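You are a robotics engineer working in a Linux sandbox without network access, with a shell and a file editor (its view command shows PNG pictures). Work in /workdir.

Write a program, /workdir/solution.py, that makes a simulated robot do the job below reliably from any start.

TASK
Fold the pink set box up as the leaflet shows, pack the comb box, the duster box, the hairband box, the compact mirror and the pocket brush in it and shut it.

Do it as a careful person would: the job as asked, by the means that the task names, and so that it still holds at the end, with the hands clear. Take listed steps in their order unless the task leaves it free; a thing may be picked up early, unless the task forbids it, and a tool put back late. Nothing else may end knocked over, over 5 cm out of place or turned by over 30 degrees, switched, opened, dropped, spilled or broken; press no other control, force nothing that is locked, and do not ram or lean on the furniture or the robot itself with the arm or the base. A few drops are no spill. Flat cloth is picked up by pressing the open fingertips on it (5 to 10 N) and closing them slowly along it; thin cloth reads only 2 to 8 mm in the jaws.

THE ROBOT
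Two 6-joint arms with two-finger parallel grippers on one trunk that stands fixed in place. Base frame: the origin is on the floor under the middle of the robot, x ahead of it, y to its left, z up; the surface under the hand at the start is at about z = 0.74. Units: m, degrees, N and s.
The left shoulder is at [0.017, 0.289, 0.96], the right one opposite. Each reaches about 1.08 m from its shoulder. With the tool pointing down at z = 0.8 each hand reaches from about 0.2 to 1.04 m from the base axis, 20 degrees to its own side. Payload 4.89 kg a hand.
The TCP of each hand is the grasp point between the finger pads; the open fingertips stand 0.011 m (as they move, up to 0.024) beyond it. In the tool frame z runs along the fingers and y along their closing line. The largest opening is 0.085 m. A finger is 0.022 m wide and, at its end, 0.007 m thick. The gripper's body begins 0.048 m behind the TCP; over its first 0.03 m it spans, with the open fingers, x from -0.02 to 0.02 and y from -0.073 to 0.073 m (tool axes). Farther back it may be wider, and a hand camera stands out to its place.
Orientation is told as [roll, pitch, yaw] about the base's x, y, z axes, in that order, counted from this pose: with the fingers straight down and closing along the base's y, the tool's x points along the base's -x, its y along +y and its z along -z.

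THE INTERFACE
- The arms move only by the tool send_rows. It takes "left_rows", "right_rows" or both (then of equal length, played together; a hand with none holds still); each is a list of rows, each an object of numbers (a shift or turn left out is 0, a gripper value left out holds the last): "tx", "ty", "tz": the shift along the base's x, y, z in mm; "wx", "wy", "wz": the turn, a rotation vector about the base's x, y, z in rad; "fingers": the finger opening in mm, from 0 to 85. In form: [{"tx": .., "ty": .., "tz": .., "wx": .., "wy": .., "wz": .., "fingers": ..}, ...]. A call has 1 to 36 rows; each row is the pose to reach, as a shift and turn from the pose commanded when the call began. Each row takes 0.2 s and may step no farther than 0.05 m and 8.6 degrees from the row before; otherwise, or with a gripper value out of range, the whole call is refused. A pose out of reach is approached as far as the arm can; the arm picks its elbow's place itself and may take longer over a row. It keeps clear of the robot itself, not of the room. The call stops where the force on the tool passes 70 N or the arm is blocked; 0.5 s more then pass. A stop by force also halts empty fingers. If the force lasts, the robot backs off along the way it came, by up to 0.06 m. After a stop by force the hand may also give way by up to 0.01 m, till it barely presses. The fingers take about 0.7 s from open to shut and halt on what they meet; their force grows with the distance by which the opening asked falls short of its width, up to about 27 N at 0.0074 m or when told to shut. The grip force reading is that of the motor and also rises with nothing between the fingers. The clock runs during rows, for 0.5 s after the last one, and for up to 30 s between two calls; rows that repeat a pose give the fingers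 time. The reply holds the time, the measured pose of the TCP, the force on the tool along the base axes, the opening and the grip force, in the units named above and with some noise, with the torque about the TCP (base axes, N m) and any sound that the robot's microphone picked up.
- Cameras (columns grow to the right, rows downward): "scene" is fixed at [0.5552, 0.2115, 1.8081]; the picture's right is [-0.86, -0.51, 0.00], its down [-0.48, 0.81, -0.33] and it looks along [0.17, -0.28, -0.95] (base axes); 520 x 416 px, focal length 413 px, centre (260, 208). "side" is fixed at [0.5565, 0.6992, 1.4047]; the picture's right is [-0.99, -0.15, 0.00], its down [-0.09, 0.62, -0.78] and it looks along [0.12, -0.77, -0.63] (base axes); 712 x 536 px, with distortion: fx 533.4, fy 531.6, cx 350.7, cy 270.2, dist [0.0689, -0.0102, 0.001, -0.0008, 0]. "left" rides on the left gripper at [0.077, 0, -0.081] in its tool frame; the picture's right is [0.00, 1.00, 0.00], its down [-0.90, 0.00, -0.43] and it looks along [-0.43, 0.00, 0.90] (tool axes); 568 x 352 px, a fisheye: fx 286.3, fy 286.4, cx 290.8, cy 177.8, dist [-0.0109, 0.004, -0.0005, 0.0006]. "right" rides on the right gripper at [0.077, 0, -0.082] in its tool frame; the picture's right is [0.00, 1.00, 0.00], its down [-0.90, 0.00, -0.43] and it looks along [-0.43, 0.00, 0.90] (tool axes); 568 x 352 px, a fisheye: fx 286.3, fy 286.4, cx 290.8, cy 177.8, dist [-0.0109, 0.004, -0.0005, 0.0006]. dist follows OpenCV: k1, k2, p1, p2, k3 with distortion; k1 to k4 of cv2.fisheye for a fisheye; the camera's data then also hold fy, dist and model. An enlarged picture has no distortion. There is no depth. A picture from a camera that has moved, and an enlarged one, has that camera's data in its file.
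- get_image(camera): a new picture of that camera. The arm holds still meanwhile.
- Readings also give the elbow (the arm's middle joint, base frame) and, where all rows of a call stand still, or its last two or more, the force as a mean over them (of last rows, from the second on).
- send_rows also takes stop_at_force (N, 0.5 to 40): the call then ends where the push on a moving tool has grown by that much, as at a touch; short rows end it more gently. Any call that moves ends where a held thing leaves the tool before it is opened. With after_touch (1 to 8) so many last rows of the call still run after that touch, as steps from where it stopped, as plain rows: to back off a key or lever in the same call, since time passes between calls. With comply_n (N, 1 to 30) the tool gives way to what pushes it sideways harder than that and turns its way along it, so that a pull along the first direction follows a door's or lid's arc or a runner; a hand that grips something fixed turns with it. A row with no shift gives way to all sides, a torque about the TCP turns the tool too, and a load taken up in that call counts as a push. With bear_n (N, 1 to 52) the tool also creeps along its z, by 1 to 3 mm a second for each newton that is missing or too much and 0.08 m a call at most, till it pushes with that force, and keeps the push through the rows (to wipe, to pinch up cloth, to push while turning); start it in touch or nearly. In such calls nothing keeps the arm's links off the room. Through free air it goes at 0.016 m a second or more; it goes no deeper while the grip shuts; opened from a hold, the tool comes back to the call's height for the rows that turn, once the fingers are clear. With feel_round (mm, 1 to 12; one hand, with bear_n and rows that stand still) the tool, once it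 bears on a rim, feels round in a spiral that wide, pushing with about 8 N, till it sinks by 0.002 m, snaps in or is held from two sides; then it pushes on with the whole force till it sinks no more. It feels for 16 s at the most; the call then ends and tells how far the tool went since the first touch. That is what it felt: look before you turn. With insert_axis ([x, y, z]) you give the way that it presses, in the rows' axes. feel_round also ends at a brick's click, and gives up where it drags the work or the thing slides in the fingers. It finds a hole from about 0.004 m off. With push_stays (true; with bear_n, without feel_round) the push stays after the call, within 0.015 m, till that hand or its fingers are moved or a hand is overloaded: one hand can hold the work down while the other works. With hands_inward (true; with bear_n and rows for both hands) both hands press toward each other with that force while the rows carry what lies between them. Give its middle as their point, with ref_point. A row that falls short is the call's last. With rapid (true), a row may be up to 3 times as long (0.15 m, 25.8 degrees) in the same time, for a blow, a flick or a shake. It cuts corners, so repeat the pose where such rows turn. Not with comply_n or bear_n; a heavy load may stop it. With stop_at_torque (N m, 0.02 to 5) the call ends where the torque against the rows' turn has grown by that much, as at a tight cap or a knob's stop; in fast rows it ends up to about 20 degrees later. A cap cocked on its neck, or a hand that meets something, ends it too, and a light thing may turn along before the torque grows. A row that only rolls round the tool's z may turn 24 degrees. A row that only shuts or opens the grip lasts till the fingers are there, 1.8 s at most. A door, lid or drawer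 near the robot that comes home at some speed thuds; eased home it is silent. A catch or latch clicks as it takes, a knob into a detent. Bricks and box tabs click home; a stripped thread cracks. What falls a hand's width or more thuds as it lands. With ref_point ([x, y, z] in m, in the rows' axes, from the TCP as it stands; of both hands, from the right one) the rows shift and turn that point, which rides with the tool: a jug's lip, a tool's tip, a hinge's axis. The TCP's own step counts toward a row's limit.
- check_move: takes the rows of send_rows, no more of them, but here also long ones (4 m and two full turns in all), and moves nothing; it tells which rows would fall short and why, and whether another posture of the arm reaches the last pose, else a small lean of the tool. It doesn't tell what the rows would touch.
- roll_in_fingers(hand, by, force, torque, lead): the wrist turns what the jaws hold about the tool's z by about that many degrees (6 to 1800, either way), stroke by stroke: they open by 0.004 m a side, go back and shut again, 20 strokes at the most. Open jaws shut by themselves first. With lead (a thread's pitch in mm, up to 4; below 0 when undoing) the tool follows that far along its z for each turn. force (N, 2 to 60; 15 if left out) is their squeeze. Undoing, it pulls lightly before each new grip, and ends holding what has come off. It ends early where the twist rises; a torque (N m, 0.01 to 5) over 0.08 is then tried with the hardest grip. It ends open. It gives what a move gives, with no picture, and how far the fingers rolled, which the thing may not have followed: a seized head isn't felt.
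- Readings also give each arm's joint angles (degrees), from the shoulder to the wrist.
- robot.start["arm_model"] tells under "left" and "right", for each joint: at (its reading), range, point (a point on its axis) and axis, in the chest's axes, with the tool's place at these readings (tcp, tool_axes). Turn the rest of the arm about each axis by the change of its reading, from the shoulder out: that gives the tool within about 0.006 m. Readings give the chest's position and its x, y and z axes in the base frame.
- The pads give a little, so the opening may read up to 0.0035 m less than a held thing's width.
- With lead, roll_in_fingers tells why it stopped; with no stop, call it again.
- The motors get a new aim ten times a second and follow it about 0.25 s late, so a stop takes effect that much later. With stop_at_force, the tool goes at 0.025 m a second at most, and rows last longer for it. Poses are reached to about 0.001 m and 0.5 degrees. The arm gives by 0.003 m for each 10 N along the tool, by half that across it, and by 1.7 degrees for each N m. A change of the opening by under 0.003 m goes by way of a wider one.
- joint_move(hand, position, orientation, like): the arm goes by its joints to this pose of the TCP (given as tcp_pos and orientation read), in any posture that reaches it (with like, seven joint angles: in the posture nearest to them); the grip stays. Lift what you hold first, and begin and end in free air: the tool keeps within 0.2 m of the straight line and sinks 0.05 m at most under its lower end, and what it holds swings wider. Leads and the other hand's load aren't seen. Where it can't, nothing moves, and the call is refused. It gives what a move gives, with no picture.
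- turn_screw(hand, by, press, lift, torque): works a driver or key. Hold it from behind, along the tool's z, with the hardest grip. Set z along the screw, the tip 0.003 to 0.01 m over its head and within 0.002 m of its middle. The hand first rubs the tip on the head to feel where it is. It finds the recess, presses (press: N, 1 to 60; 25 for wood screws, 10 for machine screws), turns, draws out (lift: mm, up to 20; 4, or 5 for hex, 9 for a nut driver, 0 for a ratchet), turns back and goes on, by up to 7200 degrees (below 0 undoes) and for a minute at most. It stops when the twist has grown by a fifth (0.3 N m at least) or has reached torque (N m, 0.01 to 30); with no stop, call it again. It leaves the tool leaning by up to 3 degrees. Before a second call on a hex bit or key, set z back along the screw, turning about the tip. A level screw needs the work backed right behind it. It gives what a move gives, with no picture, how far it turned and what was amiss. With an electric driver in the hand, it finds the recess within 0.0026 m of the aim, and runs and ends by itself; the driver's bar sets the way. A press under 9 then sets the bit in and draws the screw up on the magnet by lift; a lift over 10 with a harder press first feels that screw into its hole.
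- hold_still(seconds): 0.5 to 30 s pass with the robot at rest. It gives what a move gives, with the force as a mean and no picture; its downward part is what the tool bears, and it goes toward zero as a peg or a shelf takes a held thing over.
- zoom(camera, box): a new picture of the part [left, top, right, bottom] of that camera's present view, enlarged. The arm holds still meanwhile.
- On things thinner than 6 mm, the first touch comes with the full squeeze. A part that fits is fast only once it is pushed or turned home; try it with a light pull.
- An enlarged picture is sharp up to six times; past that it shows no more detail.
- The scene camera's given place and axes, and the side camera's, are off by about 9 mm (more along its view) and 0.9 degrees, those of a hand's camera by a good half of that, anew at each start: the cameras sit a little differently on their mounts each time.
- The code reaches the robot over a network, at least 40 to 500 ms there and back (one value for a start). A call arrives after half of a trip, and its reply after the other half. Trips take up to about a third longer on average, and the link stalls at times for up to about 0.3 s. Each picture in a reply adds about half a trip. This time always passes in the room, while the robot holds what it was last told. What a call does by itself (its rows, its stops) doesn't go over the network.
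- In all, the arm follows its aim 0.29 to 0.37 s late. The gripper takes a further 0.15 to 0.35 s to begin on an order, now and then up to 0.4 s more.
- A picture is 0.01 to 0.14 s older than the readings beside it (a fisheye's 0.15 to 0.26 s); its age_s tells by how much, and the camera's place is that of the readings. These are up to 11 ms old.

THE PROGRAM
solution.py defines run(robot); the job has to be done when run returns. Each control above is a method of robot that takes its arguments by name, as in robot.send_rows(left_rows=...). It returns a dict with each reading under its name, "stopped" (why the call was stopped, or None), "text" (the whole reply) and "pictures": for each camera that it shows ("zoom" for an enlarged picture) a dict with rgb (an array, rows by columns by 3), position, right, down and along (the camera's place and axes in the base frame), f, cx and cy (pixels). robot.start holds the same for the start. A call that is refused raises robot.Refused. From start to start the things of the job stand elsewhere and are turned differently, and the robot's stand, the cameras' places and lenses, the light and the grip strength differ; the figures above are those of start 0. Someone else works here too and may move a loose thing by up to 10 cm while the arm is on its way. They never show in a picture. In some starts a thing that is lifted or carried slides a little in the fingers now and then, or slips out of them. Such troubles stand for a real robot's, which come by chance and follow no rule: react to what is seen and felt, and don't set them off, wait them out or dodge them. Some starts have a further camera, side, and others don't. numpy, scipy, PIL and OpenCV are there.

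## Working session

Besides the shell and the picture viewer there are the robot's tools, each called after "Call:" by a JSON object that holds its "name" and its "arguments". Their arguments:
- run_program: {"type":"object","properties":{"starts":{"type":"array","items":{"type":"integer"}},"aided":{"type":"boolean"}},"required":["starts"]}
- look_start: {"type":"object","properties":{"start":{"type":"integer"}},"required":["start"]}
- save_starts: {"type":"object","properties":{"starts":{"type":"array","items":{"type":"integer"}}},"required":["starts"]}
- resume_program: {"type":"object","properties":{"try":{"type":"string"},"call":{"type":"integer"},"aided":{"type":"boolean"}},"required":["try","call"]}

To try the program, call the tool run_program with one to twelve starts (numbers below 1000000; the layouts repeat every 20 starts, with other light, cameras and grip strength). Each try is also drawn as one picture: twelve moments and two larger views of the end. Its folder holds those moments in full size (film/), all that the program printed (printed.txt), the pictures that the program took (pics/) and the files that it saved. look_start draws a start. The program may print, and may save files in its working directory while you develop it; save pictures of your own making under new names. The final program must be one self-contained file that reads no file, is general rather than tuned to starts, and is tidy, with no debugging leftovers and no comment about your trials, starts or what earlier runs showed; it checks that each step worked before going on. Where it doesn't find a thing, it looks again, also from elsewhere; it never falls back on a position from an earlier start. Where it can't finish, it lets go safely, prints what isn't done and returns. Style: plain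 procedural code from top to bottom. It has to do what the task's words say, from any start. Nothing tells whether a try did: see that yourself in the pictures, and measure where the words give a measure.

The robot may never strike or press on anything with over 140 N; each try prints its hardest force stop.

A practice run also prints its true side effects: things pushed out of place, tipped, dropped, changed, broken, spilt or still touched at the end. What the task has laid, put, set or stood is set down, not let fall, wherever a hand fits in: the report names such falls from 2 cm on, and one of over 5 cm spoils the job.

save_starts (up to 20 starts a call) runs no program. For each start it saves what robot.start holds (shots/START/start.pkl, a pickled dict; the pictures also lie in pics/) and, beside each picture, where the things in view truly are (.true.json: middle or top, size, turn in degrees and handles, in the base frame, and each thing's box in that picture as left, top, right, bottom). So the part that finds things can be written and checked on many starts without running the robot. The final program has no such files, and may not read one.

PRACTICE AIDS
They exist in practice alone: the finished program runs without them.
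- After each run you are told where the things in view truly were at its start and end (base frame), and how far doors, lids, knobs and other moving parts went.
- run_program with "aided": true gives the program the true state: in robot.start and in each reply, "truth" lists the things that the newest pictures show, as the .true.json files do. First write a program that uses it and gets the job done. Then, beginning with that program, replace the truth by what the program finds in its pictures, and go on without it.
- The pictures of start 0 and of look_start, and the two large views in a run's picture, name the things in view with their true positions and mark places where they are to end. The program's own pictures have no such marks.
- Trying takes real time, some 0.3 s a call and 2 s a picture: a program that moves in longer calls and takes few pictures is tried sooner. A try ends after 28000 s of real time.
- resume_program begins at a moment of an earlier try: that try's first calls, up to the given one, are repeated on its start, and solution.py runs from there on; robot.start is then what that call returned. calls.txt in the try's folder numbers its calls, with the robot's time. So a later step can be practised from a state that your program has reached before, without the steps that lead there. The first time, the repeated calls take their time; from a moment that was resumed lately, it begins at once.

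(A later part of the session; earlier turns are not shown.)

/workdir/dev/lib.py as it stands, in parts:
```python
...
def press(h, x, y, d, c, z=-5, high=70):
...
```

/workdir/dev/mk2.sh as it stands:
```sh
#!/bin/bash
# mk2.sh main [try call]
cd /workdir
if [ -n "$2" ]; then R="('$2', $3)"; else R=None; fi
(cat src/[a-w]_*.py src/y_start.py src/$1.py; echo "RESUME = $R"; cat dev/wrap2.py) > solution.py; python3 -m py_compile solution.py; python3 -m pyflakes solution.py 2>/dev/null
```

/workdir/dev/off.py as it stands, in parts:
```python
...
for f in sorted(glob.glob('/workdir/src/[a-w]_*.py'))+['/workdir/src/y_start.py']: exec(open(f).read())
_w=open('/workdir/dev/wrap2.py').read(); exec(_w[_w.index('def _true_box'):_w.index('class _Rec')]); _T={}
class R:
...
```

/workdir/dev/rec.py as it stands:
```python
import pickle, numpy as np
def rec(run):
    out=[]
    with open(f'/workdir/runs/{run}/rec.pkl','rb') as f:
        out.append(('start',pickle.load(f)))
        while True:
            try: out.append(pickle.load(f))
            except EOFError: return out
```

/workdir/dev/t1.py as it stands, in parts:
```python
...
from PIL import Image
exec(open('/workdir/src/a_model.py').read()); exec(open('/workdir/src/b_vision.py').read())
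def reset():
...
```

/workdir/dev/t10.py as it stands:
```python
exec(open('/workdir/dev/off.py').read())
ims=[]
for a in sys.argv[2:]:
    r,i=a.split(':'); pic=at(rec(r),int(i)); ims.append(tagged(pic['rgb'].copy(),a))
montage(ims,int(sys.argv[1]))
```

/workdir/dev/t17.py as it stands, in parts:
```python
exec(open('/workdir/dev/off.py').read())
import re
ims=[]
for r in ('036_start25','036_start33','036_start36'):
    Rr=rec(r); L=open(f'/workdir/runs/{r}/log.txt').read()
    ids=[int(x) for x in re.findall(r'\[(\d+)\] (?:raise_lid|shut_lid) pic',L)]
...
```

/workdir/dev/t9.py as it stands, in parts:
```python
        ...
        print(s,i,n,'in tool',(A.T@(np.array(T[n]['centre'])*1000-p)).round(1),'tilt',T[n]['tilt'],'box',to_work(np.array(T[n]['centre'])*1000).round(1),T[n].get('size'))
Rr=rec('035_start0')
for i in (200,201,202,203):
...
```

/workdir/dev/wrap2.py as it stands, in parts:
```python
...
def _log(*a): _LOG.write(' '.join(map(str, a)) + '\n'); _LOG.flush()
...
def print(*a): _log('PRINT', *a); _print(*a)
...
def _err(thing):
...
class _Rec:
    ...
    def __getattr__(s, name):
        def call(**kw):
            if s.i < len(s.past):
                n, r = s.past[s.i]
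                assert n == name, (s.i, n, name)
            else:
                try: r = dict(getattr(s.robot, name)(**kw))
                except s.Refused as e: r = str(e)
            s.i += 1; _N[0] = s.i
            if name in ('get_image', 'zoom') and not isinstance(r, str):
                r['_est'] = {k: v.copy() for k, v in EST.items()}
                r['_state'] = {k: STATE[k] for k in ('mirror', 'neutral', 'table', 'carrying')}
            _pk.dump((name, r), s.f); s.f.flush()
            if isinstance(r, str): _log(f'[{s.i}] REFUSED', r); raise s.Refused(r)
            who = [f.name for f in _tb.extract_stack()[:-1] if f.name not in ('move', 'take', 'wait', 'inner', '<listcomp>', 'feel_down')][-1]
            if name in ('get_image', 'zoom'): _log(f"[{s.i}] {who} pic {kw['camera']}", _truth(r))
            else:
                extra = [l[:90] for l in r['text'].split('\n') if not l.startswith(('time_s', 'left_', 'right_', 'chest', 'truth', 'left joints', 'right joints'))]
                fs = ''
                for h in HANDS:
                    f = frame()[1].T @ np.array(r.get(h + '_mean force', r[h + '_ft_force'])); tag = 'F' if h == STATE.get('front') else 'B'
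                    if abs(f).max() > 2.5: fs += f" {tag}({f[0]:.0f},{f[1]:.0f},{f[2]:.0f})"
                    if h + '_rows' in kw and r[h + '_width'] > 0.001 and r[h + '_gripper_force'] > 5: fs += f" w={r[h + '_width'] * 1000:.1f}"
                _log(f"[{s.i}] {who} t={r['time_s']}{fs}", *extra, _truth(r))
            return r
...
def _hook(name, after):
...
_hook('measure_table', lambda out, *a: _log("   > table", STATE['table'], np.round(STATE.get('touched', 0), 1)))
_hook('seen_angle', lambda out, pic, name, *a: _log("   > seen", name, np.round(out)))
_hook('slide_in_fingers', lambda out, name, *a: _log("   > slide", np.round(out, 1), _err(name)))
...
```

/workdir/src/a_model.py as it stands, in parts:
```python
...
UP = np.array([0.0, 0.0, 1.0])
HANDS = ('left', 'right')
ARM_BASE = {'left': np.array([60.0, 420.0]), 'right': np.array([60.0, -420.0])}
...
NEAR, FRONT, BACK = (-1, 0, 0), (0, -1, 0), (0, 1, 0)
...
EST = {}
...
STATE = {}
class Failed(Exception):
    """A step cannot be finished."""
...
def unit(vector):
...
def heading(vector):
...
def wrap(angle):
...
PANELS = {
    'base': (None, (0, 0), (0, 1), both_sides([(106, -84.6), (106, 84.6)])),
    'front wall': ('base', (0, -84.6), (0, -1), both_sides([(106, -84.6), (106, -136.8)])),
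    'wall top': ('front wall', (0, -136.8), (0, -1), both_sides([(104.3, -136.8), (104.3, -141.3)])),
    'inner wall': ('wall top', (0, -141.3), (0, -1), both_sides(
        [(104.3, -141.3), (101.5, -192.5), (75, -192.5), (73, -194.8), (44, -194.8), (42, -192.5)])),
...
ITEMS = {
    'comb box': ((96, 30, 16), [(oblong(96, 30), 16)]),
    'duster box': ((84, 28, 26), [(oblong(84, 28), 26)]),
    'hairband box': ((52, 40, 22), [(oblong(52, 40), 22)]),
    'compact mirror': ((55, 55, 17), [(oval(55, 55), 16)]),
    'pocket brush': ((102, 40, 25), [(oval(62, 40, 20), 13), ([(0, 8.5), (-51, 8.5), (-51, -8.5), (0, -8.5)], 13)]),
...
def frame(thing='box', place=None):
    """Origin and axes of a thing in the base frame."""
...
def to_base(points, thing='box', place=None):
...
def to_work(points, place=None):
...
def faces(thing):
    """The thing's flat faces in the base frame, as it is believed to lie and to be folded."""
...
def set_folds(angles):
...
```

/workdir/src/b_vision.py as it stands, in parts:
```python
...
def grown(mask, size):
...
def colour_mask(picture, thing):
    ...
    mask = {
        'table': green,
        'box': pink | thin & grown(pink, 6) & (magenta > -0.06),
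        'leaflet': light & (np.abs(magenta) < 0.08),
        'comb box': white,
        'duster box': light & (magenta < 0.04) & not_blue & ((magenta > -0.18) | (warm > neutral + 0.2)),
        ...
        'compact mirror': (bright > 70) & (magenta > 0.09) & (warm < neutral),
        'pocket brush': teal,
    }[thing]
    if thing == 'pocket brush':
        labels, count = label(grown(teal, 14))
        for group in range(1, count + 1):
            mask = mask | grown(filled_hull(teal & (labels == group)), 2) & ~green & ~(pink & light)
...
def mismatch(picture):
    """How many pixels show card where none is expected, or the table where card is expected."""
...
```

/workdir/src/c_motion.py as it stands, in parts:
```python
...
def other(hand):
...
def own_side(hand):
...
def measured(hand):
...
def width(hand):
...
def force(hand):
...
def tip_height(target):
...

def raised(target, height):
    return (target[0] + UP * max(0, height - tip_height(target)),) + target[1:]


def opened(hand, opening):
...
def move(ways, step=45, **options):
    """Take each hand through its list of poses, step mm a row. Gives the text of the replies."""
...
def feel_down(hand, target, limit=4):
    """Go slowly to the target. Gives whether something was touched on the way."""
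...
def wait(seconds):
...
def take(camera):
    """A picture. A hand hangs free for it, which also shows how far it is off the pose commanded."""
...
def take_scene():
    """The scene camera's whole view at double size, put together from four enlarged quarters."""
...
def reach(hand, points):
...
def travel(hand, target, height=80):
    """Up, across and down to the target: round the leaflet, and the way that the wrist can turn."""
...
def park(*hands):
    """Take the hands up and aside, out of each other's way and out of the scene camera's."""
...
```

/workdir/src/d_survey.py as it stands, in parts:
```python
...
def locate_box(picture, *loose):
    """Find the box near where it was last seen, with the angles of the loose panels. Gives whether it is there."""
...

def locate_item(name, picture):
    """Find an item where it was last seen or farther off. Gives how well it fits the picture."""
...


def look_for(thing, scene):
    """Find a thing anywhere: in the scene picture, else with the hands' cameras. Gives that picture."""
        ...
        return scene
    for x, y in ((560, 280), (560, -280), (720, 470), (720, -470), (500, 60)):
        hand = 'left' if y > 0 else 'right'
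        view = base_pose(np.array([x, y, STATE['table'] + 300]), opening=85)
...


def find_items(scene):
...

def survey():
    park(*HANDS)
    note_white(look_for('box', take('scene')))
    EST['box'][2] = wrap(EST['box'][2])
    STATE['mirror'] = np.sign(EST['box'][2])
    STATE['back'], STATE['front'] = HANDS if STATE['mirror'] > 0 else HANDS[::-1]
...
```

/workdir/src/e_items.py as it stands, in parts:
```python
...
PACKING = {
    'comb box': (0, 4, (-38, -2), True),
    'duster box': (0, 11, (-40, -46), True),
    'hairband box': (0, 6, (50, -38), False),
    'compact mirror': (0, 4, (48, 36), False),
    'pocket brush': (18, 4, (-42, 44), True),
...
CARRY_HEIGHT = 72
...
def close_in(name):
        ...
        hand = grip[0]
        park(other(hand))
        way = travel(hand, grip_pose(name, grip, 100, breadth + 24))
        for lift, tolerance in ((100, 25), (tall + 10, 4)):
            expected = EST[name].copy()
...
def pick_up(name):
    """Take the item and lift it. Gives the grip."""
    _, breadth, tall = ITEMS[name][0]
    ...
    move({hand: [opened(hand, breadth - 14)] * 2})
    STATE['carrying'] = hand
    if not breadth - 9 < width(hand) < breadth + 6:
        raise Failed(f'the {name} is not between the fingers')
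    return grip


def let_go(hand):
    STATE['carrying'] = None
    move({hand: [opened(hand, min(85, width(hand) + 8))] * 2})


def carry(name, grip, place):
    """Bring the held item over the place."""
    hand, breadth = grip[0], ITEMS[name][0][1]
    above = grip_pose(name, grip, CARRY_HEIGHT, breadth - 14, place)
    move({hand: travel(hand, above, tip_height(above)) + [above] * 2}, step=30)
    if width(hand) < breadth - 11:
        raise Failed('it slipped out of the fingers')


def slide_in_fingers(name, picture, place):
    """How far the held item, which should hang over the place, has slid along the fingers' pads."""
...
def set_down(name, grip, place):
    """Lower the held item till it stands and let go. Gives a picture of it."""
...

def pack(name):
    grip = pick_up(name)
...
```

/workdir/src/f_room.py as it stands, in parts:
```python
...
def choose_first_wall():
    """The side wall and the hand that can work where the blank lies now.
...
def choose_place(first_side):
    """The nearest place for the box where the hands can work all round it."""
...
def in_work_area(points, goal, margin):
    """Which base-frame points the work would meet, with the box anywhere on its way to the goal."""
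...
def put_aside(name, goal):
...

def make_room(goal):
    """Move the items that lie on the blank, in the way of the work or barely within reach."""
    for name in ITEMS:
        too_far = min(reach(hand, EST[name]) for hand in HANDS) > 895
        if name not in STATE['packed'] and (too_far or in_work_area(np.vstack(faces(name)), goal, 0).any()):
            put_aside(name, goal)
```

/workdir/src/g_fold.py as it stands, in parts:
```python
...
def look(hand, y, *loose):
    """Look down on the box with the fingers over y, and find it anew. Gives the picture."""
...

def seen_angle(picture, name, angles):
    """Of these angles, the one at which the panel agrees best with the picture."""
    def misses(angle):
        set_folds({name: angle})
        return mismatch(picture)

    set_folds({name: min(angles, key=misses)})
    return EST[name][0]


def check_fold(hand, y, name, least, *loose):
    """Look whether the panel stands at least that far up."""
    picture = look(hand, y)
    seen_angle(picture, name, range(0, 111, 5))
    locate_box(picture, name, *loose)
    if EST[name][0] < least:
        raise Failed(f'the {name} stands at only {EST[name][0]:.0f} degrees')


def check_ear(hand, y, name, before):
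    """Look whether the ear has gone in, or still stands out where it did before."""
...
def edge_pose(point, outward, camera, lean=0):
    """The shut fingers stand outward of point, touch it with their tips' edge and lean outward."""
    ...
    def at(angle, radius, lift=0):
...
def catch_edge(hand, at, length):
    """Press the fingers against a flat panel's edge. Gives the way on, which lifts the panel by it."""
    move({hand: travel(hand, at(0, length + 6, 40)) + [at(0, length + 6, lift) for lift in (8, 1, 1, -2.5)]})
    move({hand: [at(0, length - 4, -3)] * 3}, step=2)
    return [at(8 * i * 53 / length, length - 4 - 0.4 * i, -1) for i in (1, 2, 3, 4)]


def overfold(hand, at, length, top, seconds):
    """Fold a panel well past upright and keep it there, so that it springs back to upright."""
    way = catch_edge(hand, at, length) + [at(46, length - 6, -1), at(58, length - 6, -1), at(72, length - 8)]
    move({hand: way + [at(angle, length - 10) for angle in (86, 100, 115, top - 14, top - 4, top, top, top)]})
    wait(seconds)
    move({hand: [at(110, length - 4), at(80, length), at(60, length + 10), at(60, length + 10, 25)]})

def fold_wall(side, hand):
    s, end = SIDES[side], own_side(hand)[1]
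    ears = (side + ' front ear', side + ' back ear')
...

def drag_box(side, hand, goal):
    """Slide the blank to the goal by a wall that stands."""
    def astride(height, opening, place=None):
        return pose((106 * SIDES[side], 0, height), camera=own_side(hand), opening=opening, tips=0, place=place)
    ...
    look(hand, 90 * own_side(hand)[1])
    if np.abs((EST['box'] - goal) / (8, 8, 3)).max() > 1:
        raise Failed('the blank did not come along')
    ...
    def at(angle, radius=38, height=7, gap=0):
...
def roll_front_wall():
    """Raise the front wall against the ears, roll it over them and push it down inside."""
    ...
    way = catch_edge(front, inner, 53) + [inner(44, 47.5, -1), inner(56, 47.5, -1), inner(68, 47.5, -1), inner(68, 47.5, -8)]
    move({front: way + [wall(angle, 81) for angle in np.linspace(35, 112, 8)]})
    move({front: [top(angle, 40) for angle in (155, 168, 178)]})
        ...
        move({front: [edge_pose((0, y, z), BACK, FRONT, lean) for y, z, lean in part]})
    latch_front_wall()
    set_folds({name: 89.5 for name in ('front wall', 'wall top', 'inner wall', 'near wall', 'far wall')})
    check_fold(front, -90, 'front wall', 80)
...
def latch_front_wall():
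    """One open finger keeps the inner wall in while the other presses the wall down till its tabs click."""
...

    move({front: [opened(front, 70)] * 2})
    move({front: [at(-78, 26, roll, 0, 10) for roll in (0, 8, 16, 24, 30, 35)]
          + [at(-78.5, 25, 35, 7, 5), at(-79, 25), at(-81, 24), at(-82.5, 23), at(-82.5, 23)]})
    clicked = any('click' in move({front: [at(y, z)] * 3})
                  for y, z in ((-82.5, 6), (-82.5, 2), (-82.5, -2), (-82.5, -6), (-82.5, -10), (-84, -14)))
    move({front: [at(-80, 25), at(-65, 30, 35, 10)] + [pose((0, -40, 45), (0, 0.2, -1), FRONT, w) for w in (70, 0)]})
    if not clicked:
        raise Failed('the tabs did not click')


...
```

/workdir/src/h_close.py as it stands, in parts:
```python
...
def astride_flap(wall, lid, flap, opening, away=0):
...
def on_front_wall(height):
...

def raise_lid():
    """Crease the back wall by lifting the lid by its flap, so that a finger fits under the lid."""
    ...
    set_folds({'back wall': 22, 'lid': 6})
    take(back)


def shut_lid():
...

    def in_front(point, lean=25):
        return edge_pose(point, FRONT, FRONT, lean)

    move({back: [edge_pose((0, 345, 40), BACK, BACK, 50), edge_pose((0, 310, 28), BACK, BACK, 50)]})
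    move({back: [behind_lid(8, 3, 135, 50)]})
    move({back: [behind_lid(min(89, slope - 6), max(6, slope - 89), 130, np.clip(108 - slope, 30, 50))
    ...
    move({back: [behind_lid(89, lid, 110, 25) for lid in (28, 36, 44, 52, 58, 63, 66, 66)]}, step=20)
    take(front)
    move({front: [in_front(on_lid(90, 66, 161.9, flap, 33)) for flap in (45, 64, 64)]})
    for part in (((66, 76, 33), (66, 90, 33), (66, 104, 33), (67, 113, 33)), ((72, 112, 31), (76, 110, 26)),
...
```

View /workdir/dev/a.png

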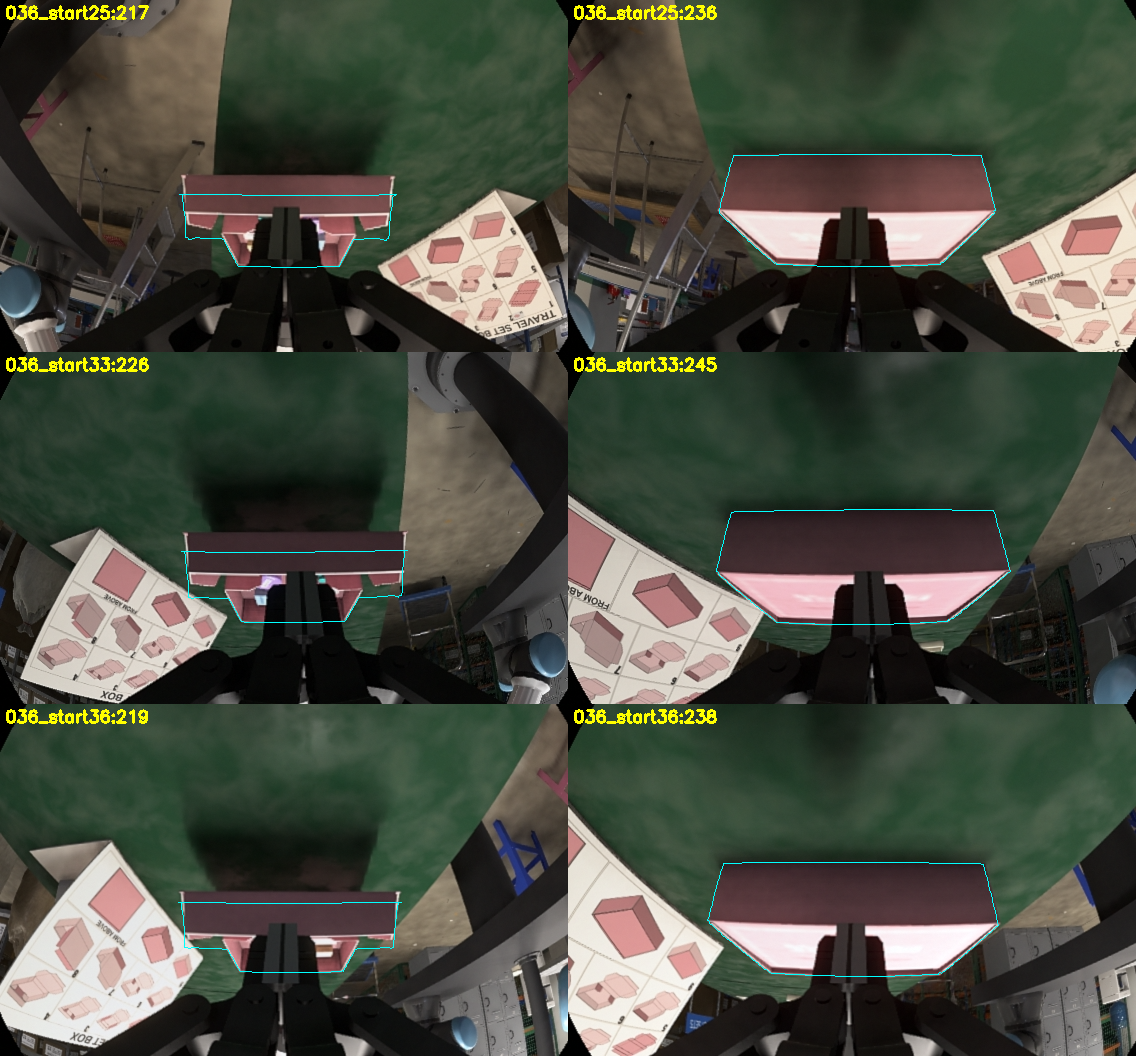

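```bash
cd /workdir; cat dev/ed.py; mkdir -p bak; cp -r src bak/src_0700; python3 - <<'E'
import sys; sys.path.insert(0,'dev')
def sub(f,a,b):
    s=open('src/'+f).read(); assert s.count(a)==1,(f,a,s.count(a)); open('src/'+f,'w').write(s.replace(a,b))
# vision
sub('b_vision.py',"label(grown(teal, 14))","label(grown(teal, 40 if picture['camera'] in HANDS else 14))")
# survey
sub('d_survey.py',"""    for x, y in ((560, 280), (560, -280), (720, 470), (720, -470), (500, 60)):
""","""    for x, y in [EST['box'][:2]] * (thing != 'box') + [(560, 280), (560, -280), (720, 470), (720, -470), (500, 60)]:
""")
sub('d_survey.py',"""def locate_item(name, picture):""",'''def seen_angle(picture, name, angles):
    """Of these angles, the one at which the panel agrees best with the picture."""
    def misses(angle):
        set_folds({name: angle})
        return mismatch(picture)

    set_folds({name: min(angles, key=misses)})
    return EST[name][0]


def revise_folds(picture):
    """Correct the angle of each panel that plainly stands otherwise than believed."""
    for name in 2 * list(PANELS)[1:]:
        believed, misses = EST[name][0], mismatch(picture)
        seen_angle(picture, name, range(0, 131, 10))
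        if mismatch(picture) > misses - 200:
            set_folds({name: believed})


def locate_item(name, picture):''')
sub('g_fold.py','''def seen_angle(picture, name, angles):
    """Of these angles, the one at which the panel agrees best with the picture."""
    def misses(angle):
        set_folds({name: angle})
        return mismatch(picture)

    set_folds({name: min(angles, key=misses)})
    return EST[name][0]


''','')
# catch
sub('g_fold.py','''    """Press the fingers against a flat panel's edge. Gives the way on, which lifts the panel by it."""
    move({hand: travel(hand, at(0, length + 6, 40)) + [at(0, length + 6, lift) for lift in (8, 1, 1, -2.5)]})
    move({hand: [at(0, length - 4, -3)] * 3}, step=2)
''','''    """Press the fingers against a flat panel's edge. Gives the way on, which lifts the panel by it.

    Fingertips that are pushed over the table straight away from the shoulder may dig in, so they come at a slant.
    """
    caught = at(0, length - 4, -3)
    inward, away = caught[0] - at(0, length + 6, -3)[0], unit(caught[0][:2] - ARM_BASE[hand])
    aside = min((k * np.cross(UP, inward) for k in (0, -1, 1)), key=lambda aside: max(0.6, unit(inward + aside)[:2] @ away))
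    way = [shifted(at(0, length + 6, lift), -aside) for lift in (40, 8, 1, 1, -2.5)]
    move({hand: travel(hand, way[0]) + way[1:]})
    move({hand: [caught] * 3}, step=2.5)
''')
sub('c_motion.py','''def raised(target, height):
    return (target[0] + UP * max(0, height - tip_height(target)),) + target[1:]
''','''def shifted(target, shift):
    return (target[0] + shift,) + target[1:]


def raised(target, height):
    return shifted(target, UP * max(0, height - tip_height(target)))
''')
# walls and dragging
sub('g_fold.py','''def fold_wall(side, hand):
    s, end''','''def fold_wall(first):
    side, hand = STATE['first wall']
    if not first:
        side, hand = 'far' if side == 'near' else 'near', STATE['front']
    s, end''')
sub('g_fold.py','''def drag_box(side, hand, goal):
    """Slide the blank to the goal by a wall that stands."""
    def astride''','''def drag_box():
    """Slide the blank to its working place by the wall that stands."""
    (side, hand), goal = STATE['first wall'], STATE['goal']

    def arrived():
        return np.abs((EST['box'] - goal) / (8, 8, 3)).max() < 1

    def astride''')
sub('g_fold.py','''    park(other(hand))
    look(hand, 90 * own_side(hand)[1])
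''','''    if arrived():
        return
    park(other(hand))
    look(hand, 90 * own_side(hand)[1])
''')
sub('g_fold.py',"if np.abs((EST['box'] - goal) / (8, 8, 3)).max() > 1:","if not arrived():")
sub('f_room.py','''def make_room(goal):
    """Move the items that lie on the blank, in the way of the work or barely within reach."""
''','''def make_room():
    """Choose the working place. Move the items that lie on the blank, in the way or barely within reach."""
    STATE['first wall'] = choose_first_wall()
    goal = STATE['goal'] = choose_place(STATE['first wall'][0])
''')
sub('f_room.py','''        if name not in STATE['packed'] and (too_far or in_work_area(np.vstack(faces(name)), goal, 0).any()):
            put_aside(name, goal)
''','''        if too_far or in_work_area(np.vstack(faces(name)), goal, 0).any():
            put_aside(name, goal)
    park(*HANDS)
''')
# front wall
sub('g_fold.py',"[wall(angle, 81) for angle in np.linspace(35, 112, 8)]","list(map(wall, np.linspace(35, 112, 8), (74, 70, 69, 70, 72, 75, 78, 81)))")
sub('g_fold.py','''    latch_front_wall()
''','''    if (force(front) @ frame()[1])[1] < 2.5:
        raise Failed('the inner wall is not behind the fingers')
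    latch_front_wall()
''')
sub('g_fold.py','''    move({front: [opened(front, 70)] * 2})
''','''    def press(y):
        move({front: [at(y, 23)] * 2})
        return any('click' in move({front: [at(y, z)] * 3}) for z in (6, 2, -2, -6, -9))

    move({front: [opened(front, 70)] * 2})
''')
sub('g_fold.py''','''at(-81, 24), at(-82.5, 23), at(-82.5, 23)]})
    clicked = any('click' in move({front: [at(y, z)] * 3})
                  for y, z in ((-82.5, 6), (-82.5, 2), (-82.5, -2), (-82.5, -6), (-82.5, -10), (-84, -14)))
''','''at(-81, 24)]})
    clicked = any(press(y) for y in (-82.5, -84.5, -81, -86))
''')
# items
sub('e_items.py','''    STATE['carrying'] = hand
    if not breadth - 9 < width(hand) < breadth + 6:
        raise Failed(f'the {name} is not between the fingers')
    return grip


def let_go(hand):
    STATE['carrying'] = None
    move({hand: [opened(hand, min(85, width(hand) + 8))] * 2})
''','''    if not breadth - 9 < width(hand) < breadth + 6:
        raise Failed(f'the {name} is not between the fingers')
    STATE['carrying'] = hand, STATE[hand]
    return grip


def let_go(*hands):
    STATE['carrying'] = None
    move({hand: [opened(hand, min(85, width(hand) + 8))] * 2 for hand in hands})


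def put_back():
    """Set a held item down where it was taken from."""
    hand, taken = STATE['carrying']
    if width(hand) > taken[2] + 3:
        move({hand: travel(hand, raised(taken, 40), CARRY_HEIGHT + 15)}, step=30)
        feel_down(hand, shifted(taken, -4 * UP), 3)
''')
sub('e_items.py','''    """Take the item and lift it. Gives the grip."""''','''    """Take the item between the fingers. Gives the grip."""''')
s=open('src/e_items.py').read(); s=s[:s.index('def pack(name):')]+'''def lies_in_box(name):
    return np.abs(to_work(np.vstack(faces(name)))[:, :2] / (108, 85)).max() < 1


def pack(name):
    _, _, spot, lengthwise = PACKING[name]
    if np.linalg.norm(EST[name][:2] - to_base((*spot, 0))[:2]) > 12 or not lies_in_box(name):
        grip = pick_up(name)
        hand, end, _ = grip
        camera = NEAR if lengthwise else own_side(hand)

        def slot():
            return np.append(to_base((*spot, 0))[:2], heading(end * frame()[1] @ camera))

        carry(name, grip, slot())
        picture = take(hand)
        slide = slide_in_fingers(name, picture, slot())
        if not locate_box(picture):
            raise Failed('the box is not where it was')
        if locate_item(name, set_down(name, grip, slot() - slide)) < 0.5 or not lies_in_box(name):
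            raise Failed(f'the {name} is not seen in the box')
    STATE['packed'].append(name)
'''
open('src/e_items.py','w').write(s)
# lid
s=open('src/h_close.py').read()
a=s.index('def raise_lid():'); b=s.index("    def in_front(point")
s=s[:a]+'''def steady_box():
    """The front hand keeps the box in its place by the top of the front wall."""
    front = STATE['front']
    if STATE['holds'].get(front) == 'wall':
        return
    look(front, -90)
    move({front: travel(front, on_front_wall(60)) + [on_front_wall(z) for z in (53, 49, 49, 49)]})
    if force(front)[2] < 3:
        raise Failed('the fingers do not bear on the front wall')
    STATE['holds'][front] = 'wall'


def raise_lid():
    """Crease the back wall by lifting the lid by its flap, so that a finger fits under the lid."""
    back = STATE['back']
    steady_box()
    look(back, 290)
    wall, lid = EST['back wall'][0], EST['lid'][0]
    way = [astride_flap(wall, lid, 80 - 0.55 * (wall + lid), 60, away) for away in (60, 20, 0)]
    move({back: travel(back, way[0]) + way[1:]})
    move({back: [opened(back, 0)] * 2})

    def lifted(angle):
        return astride_flap(angle, min(angle, 14), max(40, 80 - 0.55 * (angle + min(angle, 14))), 0)

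    move({back: [lifted(angle) for angle in (2, 6, 12, 20, 30, 40, 50, 58, 60, 60) if angle > wall]})
    wait(4)
    move({back: [lifted(angle) for angle in (50, 40, 30)] + [astride_flap(22, 6, 58, 0)]})
    move({back: [astride_flap(22, 6, 58, 70)] * 2})
    move({back: [astride_flap(22, 6, 58, 70, 50)] + [edge_pose((0, 370, 180), BACK, BACK, 30)] * 3})
    set_folds({'lid': 4})
    if seen_angle(take(back), 'back wall', range(0, 41, 2)) < 12:
        raise Failed('the lid did not stay up')


def shut_lid():
    """The back hand swings the lid over while the front hand tucks the flap in behind the front wall."""
    front, back = STATE['front'], STATE['back']

'''+s[b:]
s=s.replace('''    move({back: [edge_pose((0, 345, 40), BACK, BACK, 50), edge_pose((0, 310, 28), BACK, BACK, 50)]})
''','''    steady_box()
    way = [edge_pose((0, y, z), BACK, BACK, lean) for y, z, lean in ((370, 180, 30), (345, 40, 50), (310, 28, 50))]
    move({back: travel(back, way[0]) + way[1:]})
''').replace("    take(front)\n","").replace('''    take(back)
''','''    if seen_angle(take(back), 'lid', range(94, 40, -2)) < 90:
        raise Failed('the lid did not stay shut')
    park(back)
''')
open('src/h_close.py','w').write(s)
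E
cat > src/y_start.py <<'E'


# ---------------------------------------------------------------- the job

def start(robot):
    STATE.clear()
    STATE.update(robot=robot, reply=robot.start, table=740.0, mirror=1, carrying=None, holds={}, found=set(), packed=[],
                 neutral={camera: 0.07 for camera in HANDS + ('scene',)})
    STATE.update({hand: measured(hand) + (min(85, width(hand)),) for hand in HANDS})
    EST.update({camera: np.zeros(6) for camera in STATE['neutral']})
    EST.update({thing: np.zeros(3) for thing in ('box', *ITEMS)})
    EST['lift'] = np.zeros(1)
    set_folds({name: 0 for name in PANELS})
E
cat > src/z_run.py <<'E'


def withdraw():
    """Put down what is held, draw the fingers back the way that they point and take the hands aside."""
    if STATE['carrying']:
        put_back()
    let_go(*HANDS)
    move({hand: [shifted(STATE[hand], -50 * STATE[hand][1][:, 2])] for hand in HANDS})
    park(*HANDS)


def find_all_anew():
    scene = take_scene()
    if not locate_box(scene):
        look_for('box', scene)
        EST['box'][2] = wrap(EST['box'][2])
    revise_folds(scene)
    locate_box(scene)
    find_items(scene)


def attempt(words, step, *arguments):
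    """Do a step. If it fails, withdraw, find everything anew and do it again. Gives whether it was done."""
    for tries in range(4):
        try:
            if tries:
                withdraw()
                find_all_anew()
            step(*arguments)
            return True
        except (Failed, STATE['robot'].Refused) as trouble:
            print(f'Trying to {words}: {trouble}')
    return False


def run(robot):
    start(robot)
    steps = [('find the things', survey),
             ('make room', make_room),
             ('fold the first side wall', fold_wall, True),
             ('slide the blank to its working place', drag_box),
             ('fold the second side wall', fold_wall, False),
             *((f'fold the {side} front ear', fold_front_ear, side) for side in ('near', 'far')),
             ('fold and latch the front wall', roll_front_wall),
             *((f'fold the {side} back ear', fold_back_ear, side) for side in ('near', 'far')),
             *((f'fold the {side} wing', fold_wing, side) for side in ('far', 'near')),
             ('fold the flap', fold_flap),
             *((f'pack the {name}', pack, name) for name in ITEMS),
             ('raise the lid', raise_lid),
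             ('shut the lid', shut_lid)]
    while steps and attempt(*steps[0]):
        steps.pop(0)
    if not steps:
        print('The box is folded, packed and shut.')
        return
    print('Not done: ' + ', '.join(step[0] for step in steps))
    try:
        withdraw()
    except (Failed, robot.Refused) as trouble:
        print(f'The hands could not be taken aside: {trouble}')
E
sed -i "s/if not l.startswith(('time_s',/if not l.startswith(('stops so far', 'time_s',/" dev/wrap2.py
cat >> dev/wrap2.py <<'E'
_hook('revise_folds', lambda out, *a: _log("   > revised", {n: round(EST[n][0]) for n in PANELS}))
E
python3 - <<'E'
s=open('/workdir/dev/wrap2.py').read()
s=s.replace('''_hook('seen_angle', lambda out, pic, name, *a: _log("   > seen", name, np.round(out)))''','''_hook('seen_angle', lambda out, pic, name, *a: pic['camera'] == 'scene' or _log("   > seen", name, np.round(out)))''')
open('/workdir/dev/wrap2.py','w').write(s)
E
dev/mk2.sh z_run; sed -n '/^def shut_lid/,$p' src/h_close.py
```

```text
def sub(p,old,new):
    p='/workdir/'+p; s=open(p).read(); assert s.count(old)==1,(p,old,s.count(old)); open(p,'w').write(s.replace(old,new))
def cut(p,a,b,new):
    p='/workdir/'+p; s=open(p).read(); i=s.index(a); j=s.index(b,i) if b else len(s); open(p,'w').write(s[:i]+new+s[j:])
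def shut_lid():
    """The back hand swings the lid over while the front hand tucks the flap in behind the front wall."""
    front, back = STATE['front'], STATE['back']

    def in_front(point, lean=25):
        return edge_pose(point, FRONT, FRONT, lean)

    steady_box()
    way = [edge_pose((0, y, z), BACK, BACK, lean) for y, z, lean in ((370, 180, 30), (345, 40, 50), (310, 28, 50))]
    move({back: travel(back, way[0]) + way[1:]})
    move({back: [behind_lid(8, 3, 135, 50)]})
    move({back: [behind_lid(min(89, slope - 6), max(6, slope - 89), 130, np.clip(108 - slope, 30, 50))
                 for slope in (18, 24, 30, 36, 44, 52, 60, 69, 77, 85, 93, 101, 109)] + [behind_lid(89, 20, 110, 30)]}, step=20)
    move({front: [on_front_wall(60), in_front((0, -140, 80)), in_front((0, -140, 125))]})
    move({back: [behind_lid(89, lid, 110, 25) for lid in (28, 36, 44, 52, 58, 63, 66, 66)]}, step=20)
    move({front: [in_front(on_lid(90, 66, 161.9, flap, 33)) for flap in (45, 64, 64)]})
    for part in (((66, 76, 33), (66, 90, 33), (66, 104, 33), (67, 113, 33)), ((72, 112, 31), (76, 110, 26)),
                 ((79, 106, 20), (80, 100, 18))):
        move({front: [in_front(on_lid(90, lid, 161.9, flap, down)) for lid, flap, down in part],
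              back: [behind_lid(90, lid, 110, 25) for lid, _, _ in part]}, step=20)
    move({front: [in_front((0, -110, 70), 30), in_front((0, -110, 35), 40), in_front((0, -87, 35), 40)]})
    move({back: [behind_lid(90, lid, length, 25) for lid, length in ((84, 110), (88, 110), (88, 130), (90.5, 130), (90.5, 130))]},
         step=15)
    wait(8)
    move({back: [raised(STATE[back], height) for height in (65, 200)],
          front: [in_front((0, -130, 45), 40), in_front((0, -180, 150), 40)]}, step=25)
    set_folds({'back wall': 88, 'lid': 94, 'flap': 86})
    look(front, -90)
    park(front)
    view = edge_pose((0, 140, 90), BACK, BACK, 35)
    move({back: travel(back, view) + [view] * 2})
    if seen_angle(take(back), 'lid', range(94, 40, -2)) < 90:
        raise Failed('the lid did not stay shut')
    park(back)
```

```bash
cd /workdir; python3 - <<'E'
import sys; sys.path.insert(0,'dev')
from ed import sub
sub('src/h_close.py',"""        return
    look(front, -90)
    move({front: travel(front, on_front_wall(60))""","""        return
    look(STATE['back'], 290)
    move({front: travel(front, on_front_wall(60))""")
sub('src/h_close.py',"""    steady_box()
    look(back, 290)
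""","""    steady_box()
""")
sub('src/d_survey.py',"""def survey():
    park(*HANDS)
""","""def survey():
    STATE['found'].clear()
    set_folds({name: 0 for name in PANELS})
    park(*HANDS)
""")
E
cat > dev/t18.py <<'E'
exec(open('/workdir/dev/off.py').read())
def scene_at(Rr,i):
    at(Rr,i); t=[Rr[i+k][1]['pictures']['zoom'] for k in range(4)]
    return dict(t[0],camera='scene',rgb=np.vstack([np.hstack([t[0]['rgb'],t[1]['rgb']]),np.hstack([t[2]['rgb'],t[3]['rgb']])]))
if __name__=='__main__':
  for r in sys.argv[1:]:
    Rr=rec(r); idx=[i for i,(n,x) in enumerate(Rr) if n=='zoom'][4::4]
    for i in idx:
        sc=scene_at(Rr,i); t0=time.time(); ok=locate_box(sc); b={n:round(EST[n][0]) for n in PANELS}; revise_folds(sc)
        print(r,i,ok,{n:(b[n],round(EST[n][0])) for n in PANELS if round(EST[n][0])!=b[n]},round(time.time()-t0,1))
        for wrong in ({'front wall':0,'wall top':0,'inner wall':0},{'far wall':0 if b['far wall'] else 90},{'near wing':0 if b['near wing'] else 90}):
            sc=scene_at(Rr,i); set_folds(wrong); ok=locate_box(sc); revise_folds(sc); locate_box(sc)
            print('    ',wrong,ok,{n:(b[n],round(EST[n][0])) for n in PANELS if round(EST[n][0])!=b[n]},_err('box'))
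E
python3 dev/t18.py 036_start22 036_start33; python3 - <<'E'
exec(open('/workdir/dev/off.py').read())
import re
for r in ('036_start22','036_start25','036_start33','036_start36','035_start0','035_start9'):
    Rr=rec(r); L=open(f'/workdir/runs/{r}/log.txt').read().split('\n'); out=[]
    for k,l in enumerate(L):
        m=re.match(r'\[(\d+)\] (close_in|set_down) pic',l)
        if m and 'brush' in L[k+1]:
            try: pic=at(Rr,int(m.group(1))); STATE['found']=set(); s=locate_item('pocket brush',pic); out.append(f"{s:.2f} {_err('pocket brush')[4:]}")
            except Exception as e: out.append(repr(e)[:30])
    print(r,out)
E
```

```text
036_start22 210 True {} 0.9
     {'front wall': 0, 'wall top': 0, 'inner wall': 0} True {'wall top': (90, 0), 'inner wall': (90, 0)} err=(1.7,-1.6,-0.22)
     {'far wall': 0} True {'far wall': (89, 90)} err=(2.4,0.0,-0.37)
     {'near wing': 0} True {} err=(1.8,-0.6,-0.28)
036_start22 224 True {} 1.1
     {'front wall': 0, 'wall top': 0, 'inner wall': 0} True {'front wall': (90, 130), 'wall top': (90, 0), 'inner wall': (90, 0)} err=(-0.5,1.0,0.24)
     {'far wall': 0} True {'far wall': (89, 90)} err=(-0.5,0.1,0.24)
     {'near wing': 0} True {} err=(-0.5,0.0,0.24)
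036_start33 43 True {} 0.9
     {'front wall': 0, 'wall top': 0, 'inner wall': 0} True {} err=(0.2,1.0,-0.20)
     {'far wall': 90} True {} err=(0.2,1.0,-0.20)
     {'near wing': 90} True {} err=(0.2,1.0,-0.20)
036_start22 ['0.90 (0.8,0.5,1.8)', '0.86 (3.5,-0.2,0.7)', '0.81 (-0.4,-1.6,-0.9)', '0.87 (-0.3,-0.1,-3.3)', '0.86 (-1.0,-0.4,-3.2)', '0.89 (-1.5,0.8,3.4)', '0.85 (-1.7,0.7,4.1)', '0.82 (1.0,-0.0,3.4)']
036_start25 ['0.90 (0.3,0.8,0.1)', '0.90 (0.5,-0.1,2.7)', '0.90 (1.1,-0.7,1.8)', '0.89 (1.7,-0.0,2.6)', '0.89 (0.2,0.2,3.1)', '0.91 (1.1,-0.3,1.8)', '0.87 (-1.4,1.3,3.2)']
036_start33 ['0.93 (0.8,-1.4,0.8)', '0.90 (1.2,-1.4,0.7)', '0.85 (-0.7,-2.1,0.6)']
036_start36 ['0.91 (-0.1,1.7,-0.1)', '0.92 (0.2,1.5,-0.2)', '0.82 (-3.0,0.3,-2.4)']
035_start0 ['0.89 (-0.8,0.7,2.2)', '0.92 (-0.5,-0.7,-0.2)', '0.59 (0.1,2.3,0.3) TILT=106']
035_start9 ['0.90 (2.2,-1.0,2.5)', '0.87 (5.4,-2.1,0.7)', '0.87 (0.1,-0.3,4.0)']
```

```bash
cd /workdir; python3 - <<'E'
import sys; sys.path.insert(0,'dev')
from ed import sub
sub('src/d_survey.py',"range(0, 131, 10)","range(0, 101, 10)")
sub('src/g_fold.py',"""    latch_front_wall()
    set_folds({name: 89.5 for name in ('front wall', 'wall top', 'inner wall', 'near wall', 'far wall')})
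    check_fold(front, -90, 'front wall', 80)
    set_folds({'front wall': 89.5})
""","")
sub('src/g_fold.py',"""    clicked = any(press(y)""","""    STATE['latched'] = any(press(y)""")
sub('src/g_fold.py',"""    if not clicked:
        raise Failed('the tabs did not click')
""","""    if not STATE['latched']:
        raise Failed('the tabs did not click')


def fold_front_wall():
    if not STATE['latched']:
        roll_front_wall()
        latch_front_wall()
    set_folds({name: 89.5 for name in ('front wall', 'wall top', 'inner wall', 'near wall', 'far wall')})
    check_fold(STATE['front'], -90, 'front wall', 80)
    set_folds({'front wall': 89.5})
""")
sub('src/z_run.py',"front wall', roll_front_wall)","front wall', fold_front_wall)")
sub('src/y_start.py',"""carrying=None, holds={}, found=set(), packed=[],
                 neutral""","""carrying=None, holds={}, found=set(), packed=[],
                 latched=False, neutral""")
E
dev/mk2.sh z_run; grep -n 'brush' runs/035_start0/log.txt | tail -5 | cut -c1-150; n=$(grep -n 'set_down pic' runs/035_start0/log.txt | tail -1 | cut -d: -f1); sed -n "$((n-14)),$((n+2))p" runs/035_start0/log.txt | cut -c1-150
```

```text
30:   > search pocket brush sup=0.89 [650. 296. -64.] err=(1.5,0.3,2.1)
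238:   > pocket brush sup=0.89 [649. 298. -64.] err=(-0.8,0.7,2.2) 
241:   > pocket brush sup=0.92 [648. 297. -66.] err=(-0.5,-0.7,-0.2) 
253:   > search pocket brush sup=0.59 [651. -63.  -6.] err=(0.1,2.3,0.3) TILT=106
254:   > pocket brush sup=0.59 [651. -63.  -6.] err=(0.1,2.3,0.3) TILT=106 
   > pocket brush sup=0.89 [649. 298. -64.] err=(-0.8,0.7,2.2) 
[193] close_in t=480.6 
[194] close_in pic left 
   > pocket brush sup=0.92 [648. 297. -66.] err=(-0.5,-0.7,-0.2) 
[195] pick_up t=482.1 
[196] pick_up t=484.6 
[197] pick_up t=486.6 w=40.0 
[198] carry t=491.1 w=40.0 
[199] pack pic left 
   > box sup=0.65 [692.   5. -89.] err=(-0.0,-1.4,0.25) far wall=90 near wall=89 far wing=94 near wing=91 flap=56
[200] set_down t=492.9 w=40.0 
[201] set_down t=496.8 w=40.0 stopped in row 16 (left hand): the force on the tool changed by as much as was asked; the  
[202] let_go t=498.5 
[203] set_down t=500.6 
[204] set_down pic left 
   > search pocket brush sup=0.59 [651. -63.  -6.] err=(0.1,2.3,0.3) TILT=106
   > pocket brush sup=0.59 [651. -63.  -6.] err=(0.1,2.3,0.3) TILT=106 
```

```bash
cd /workdir; python3 dev/t10.py 2 035_start0:199 035_start0:204
```

```text
(no output)
```

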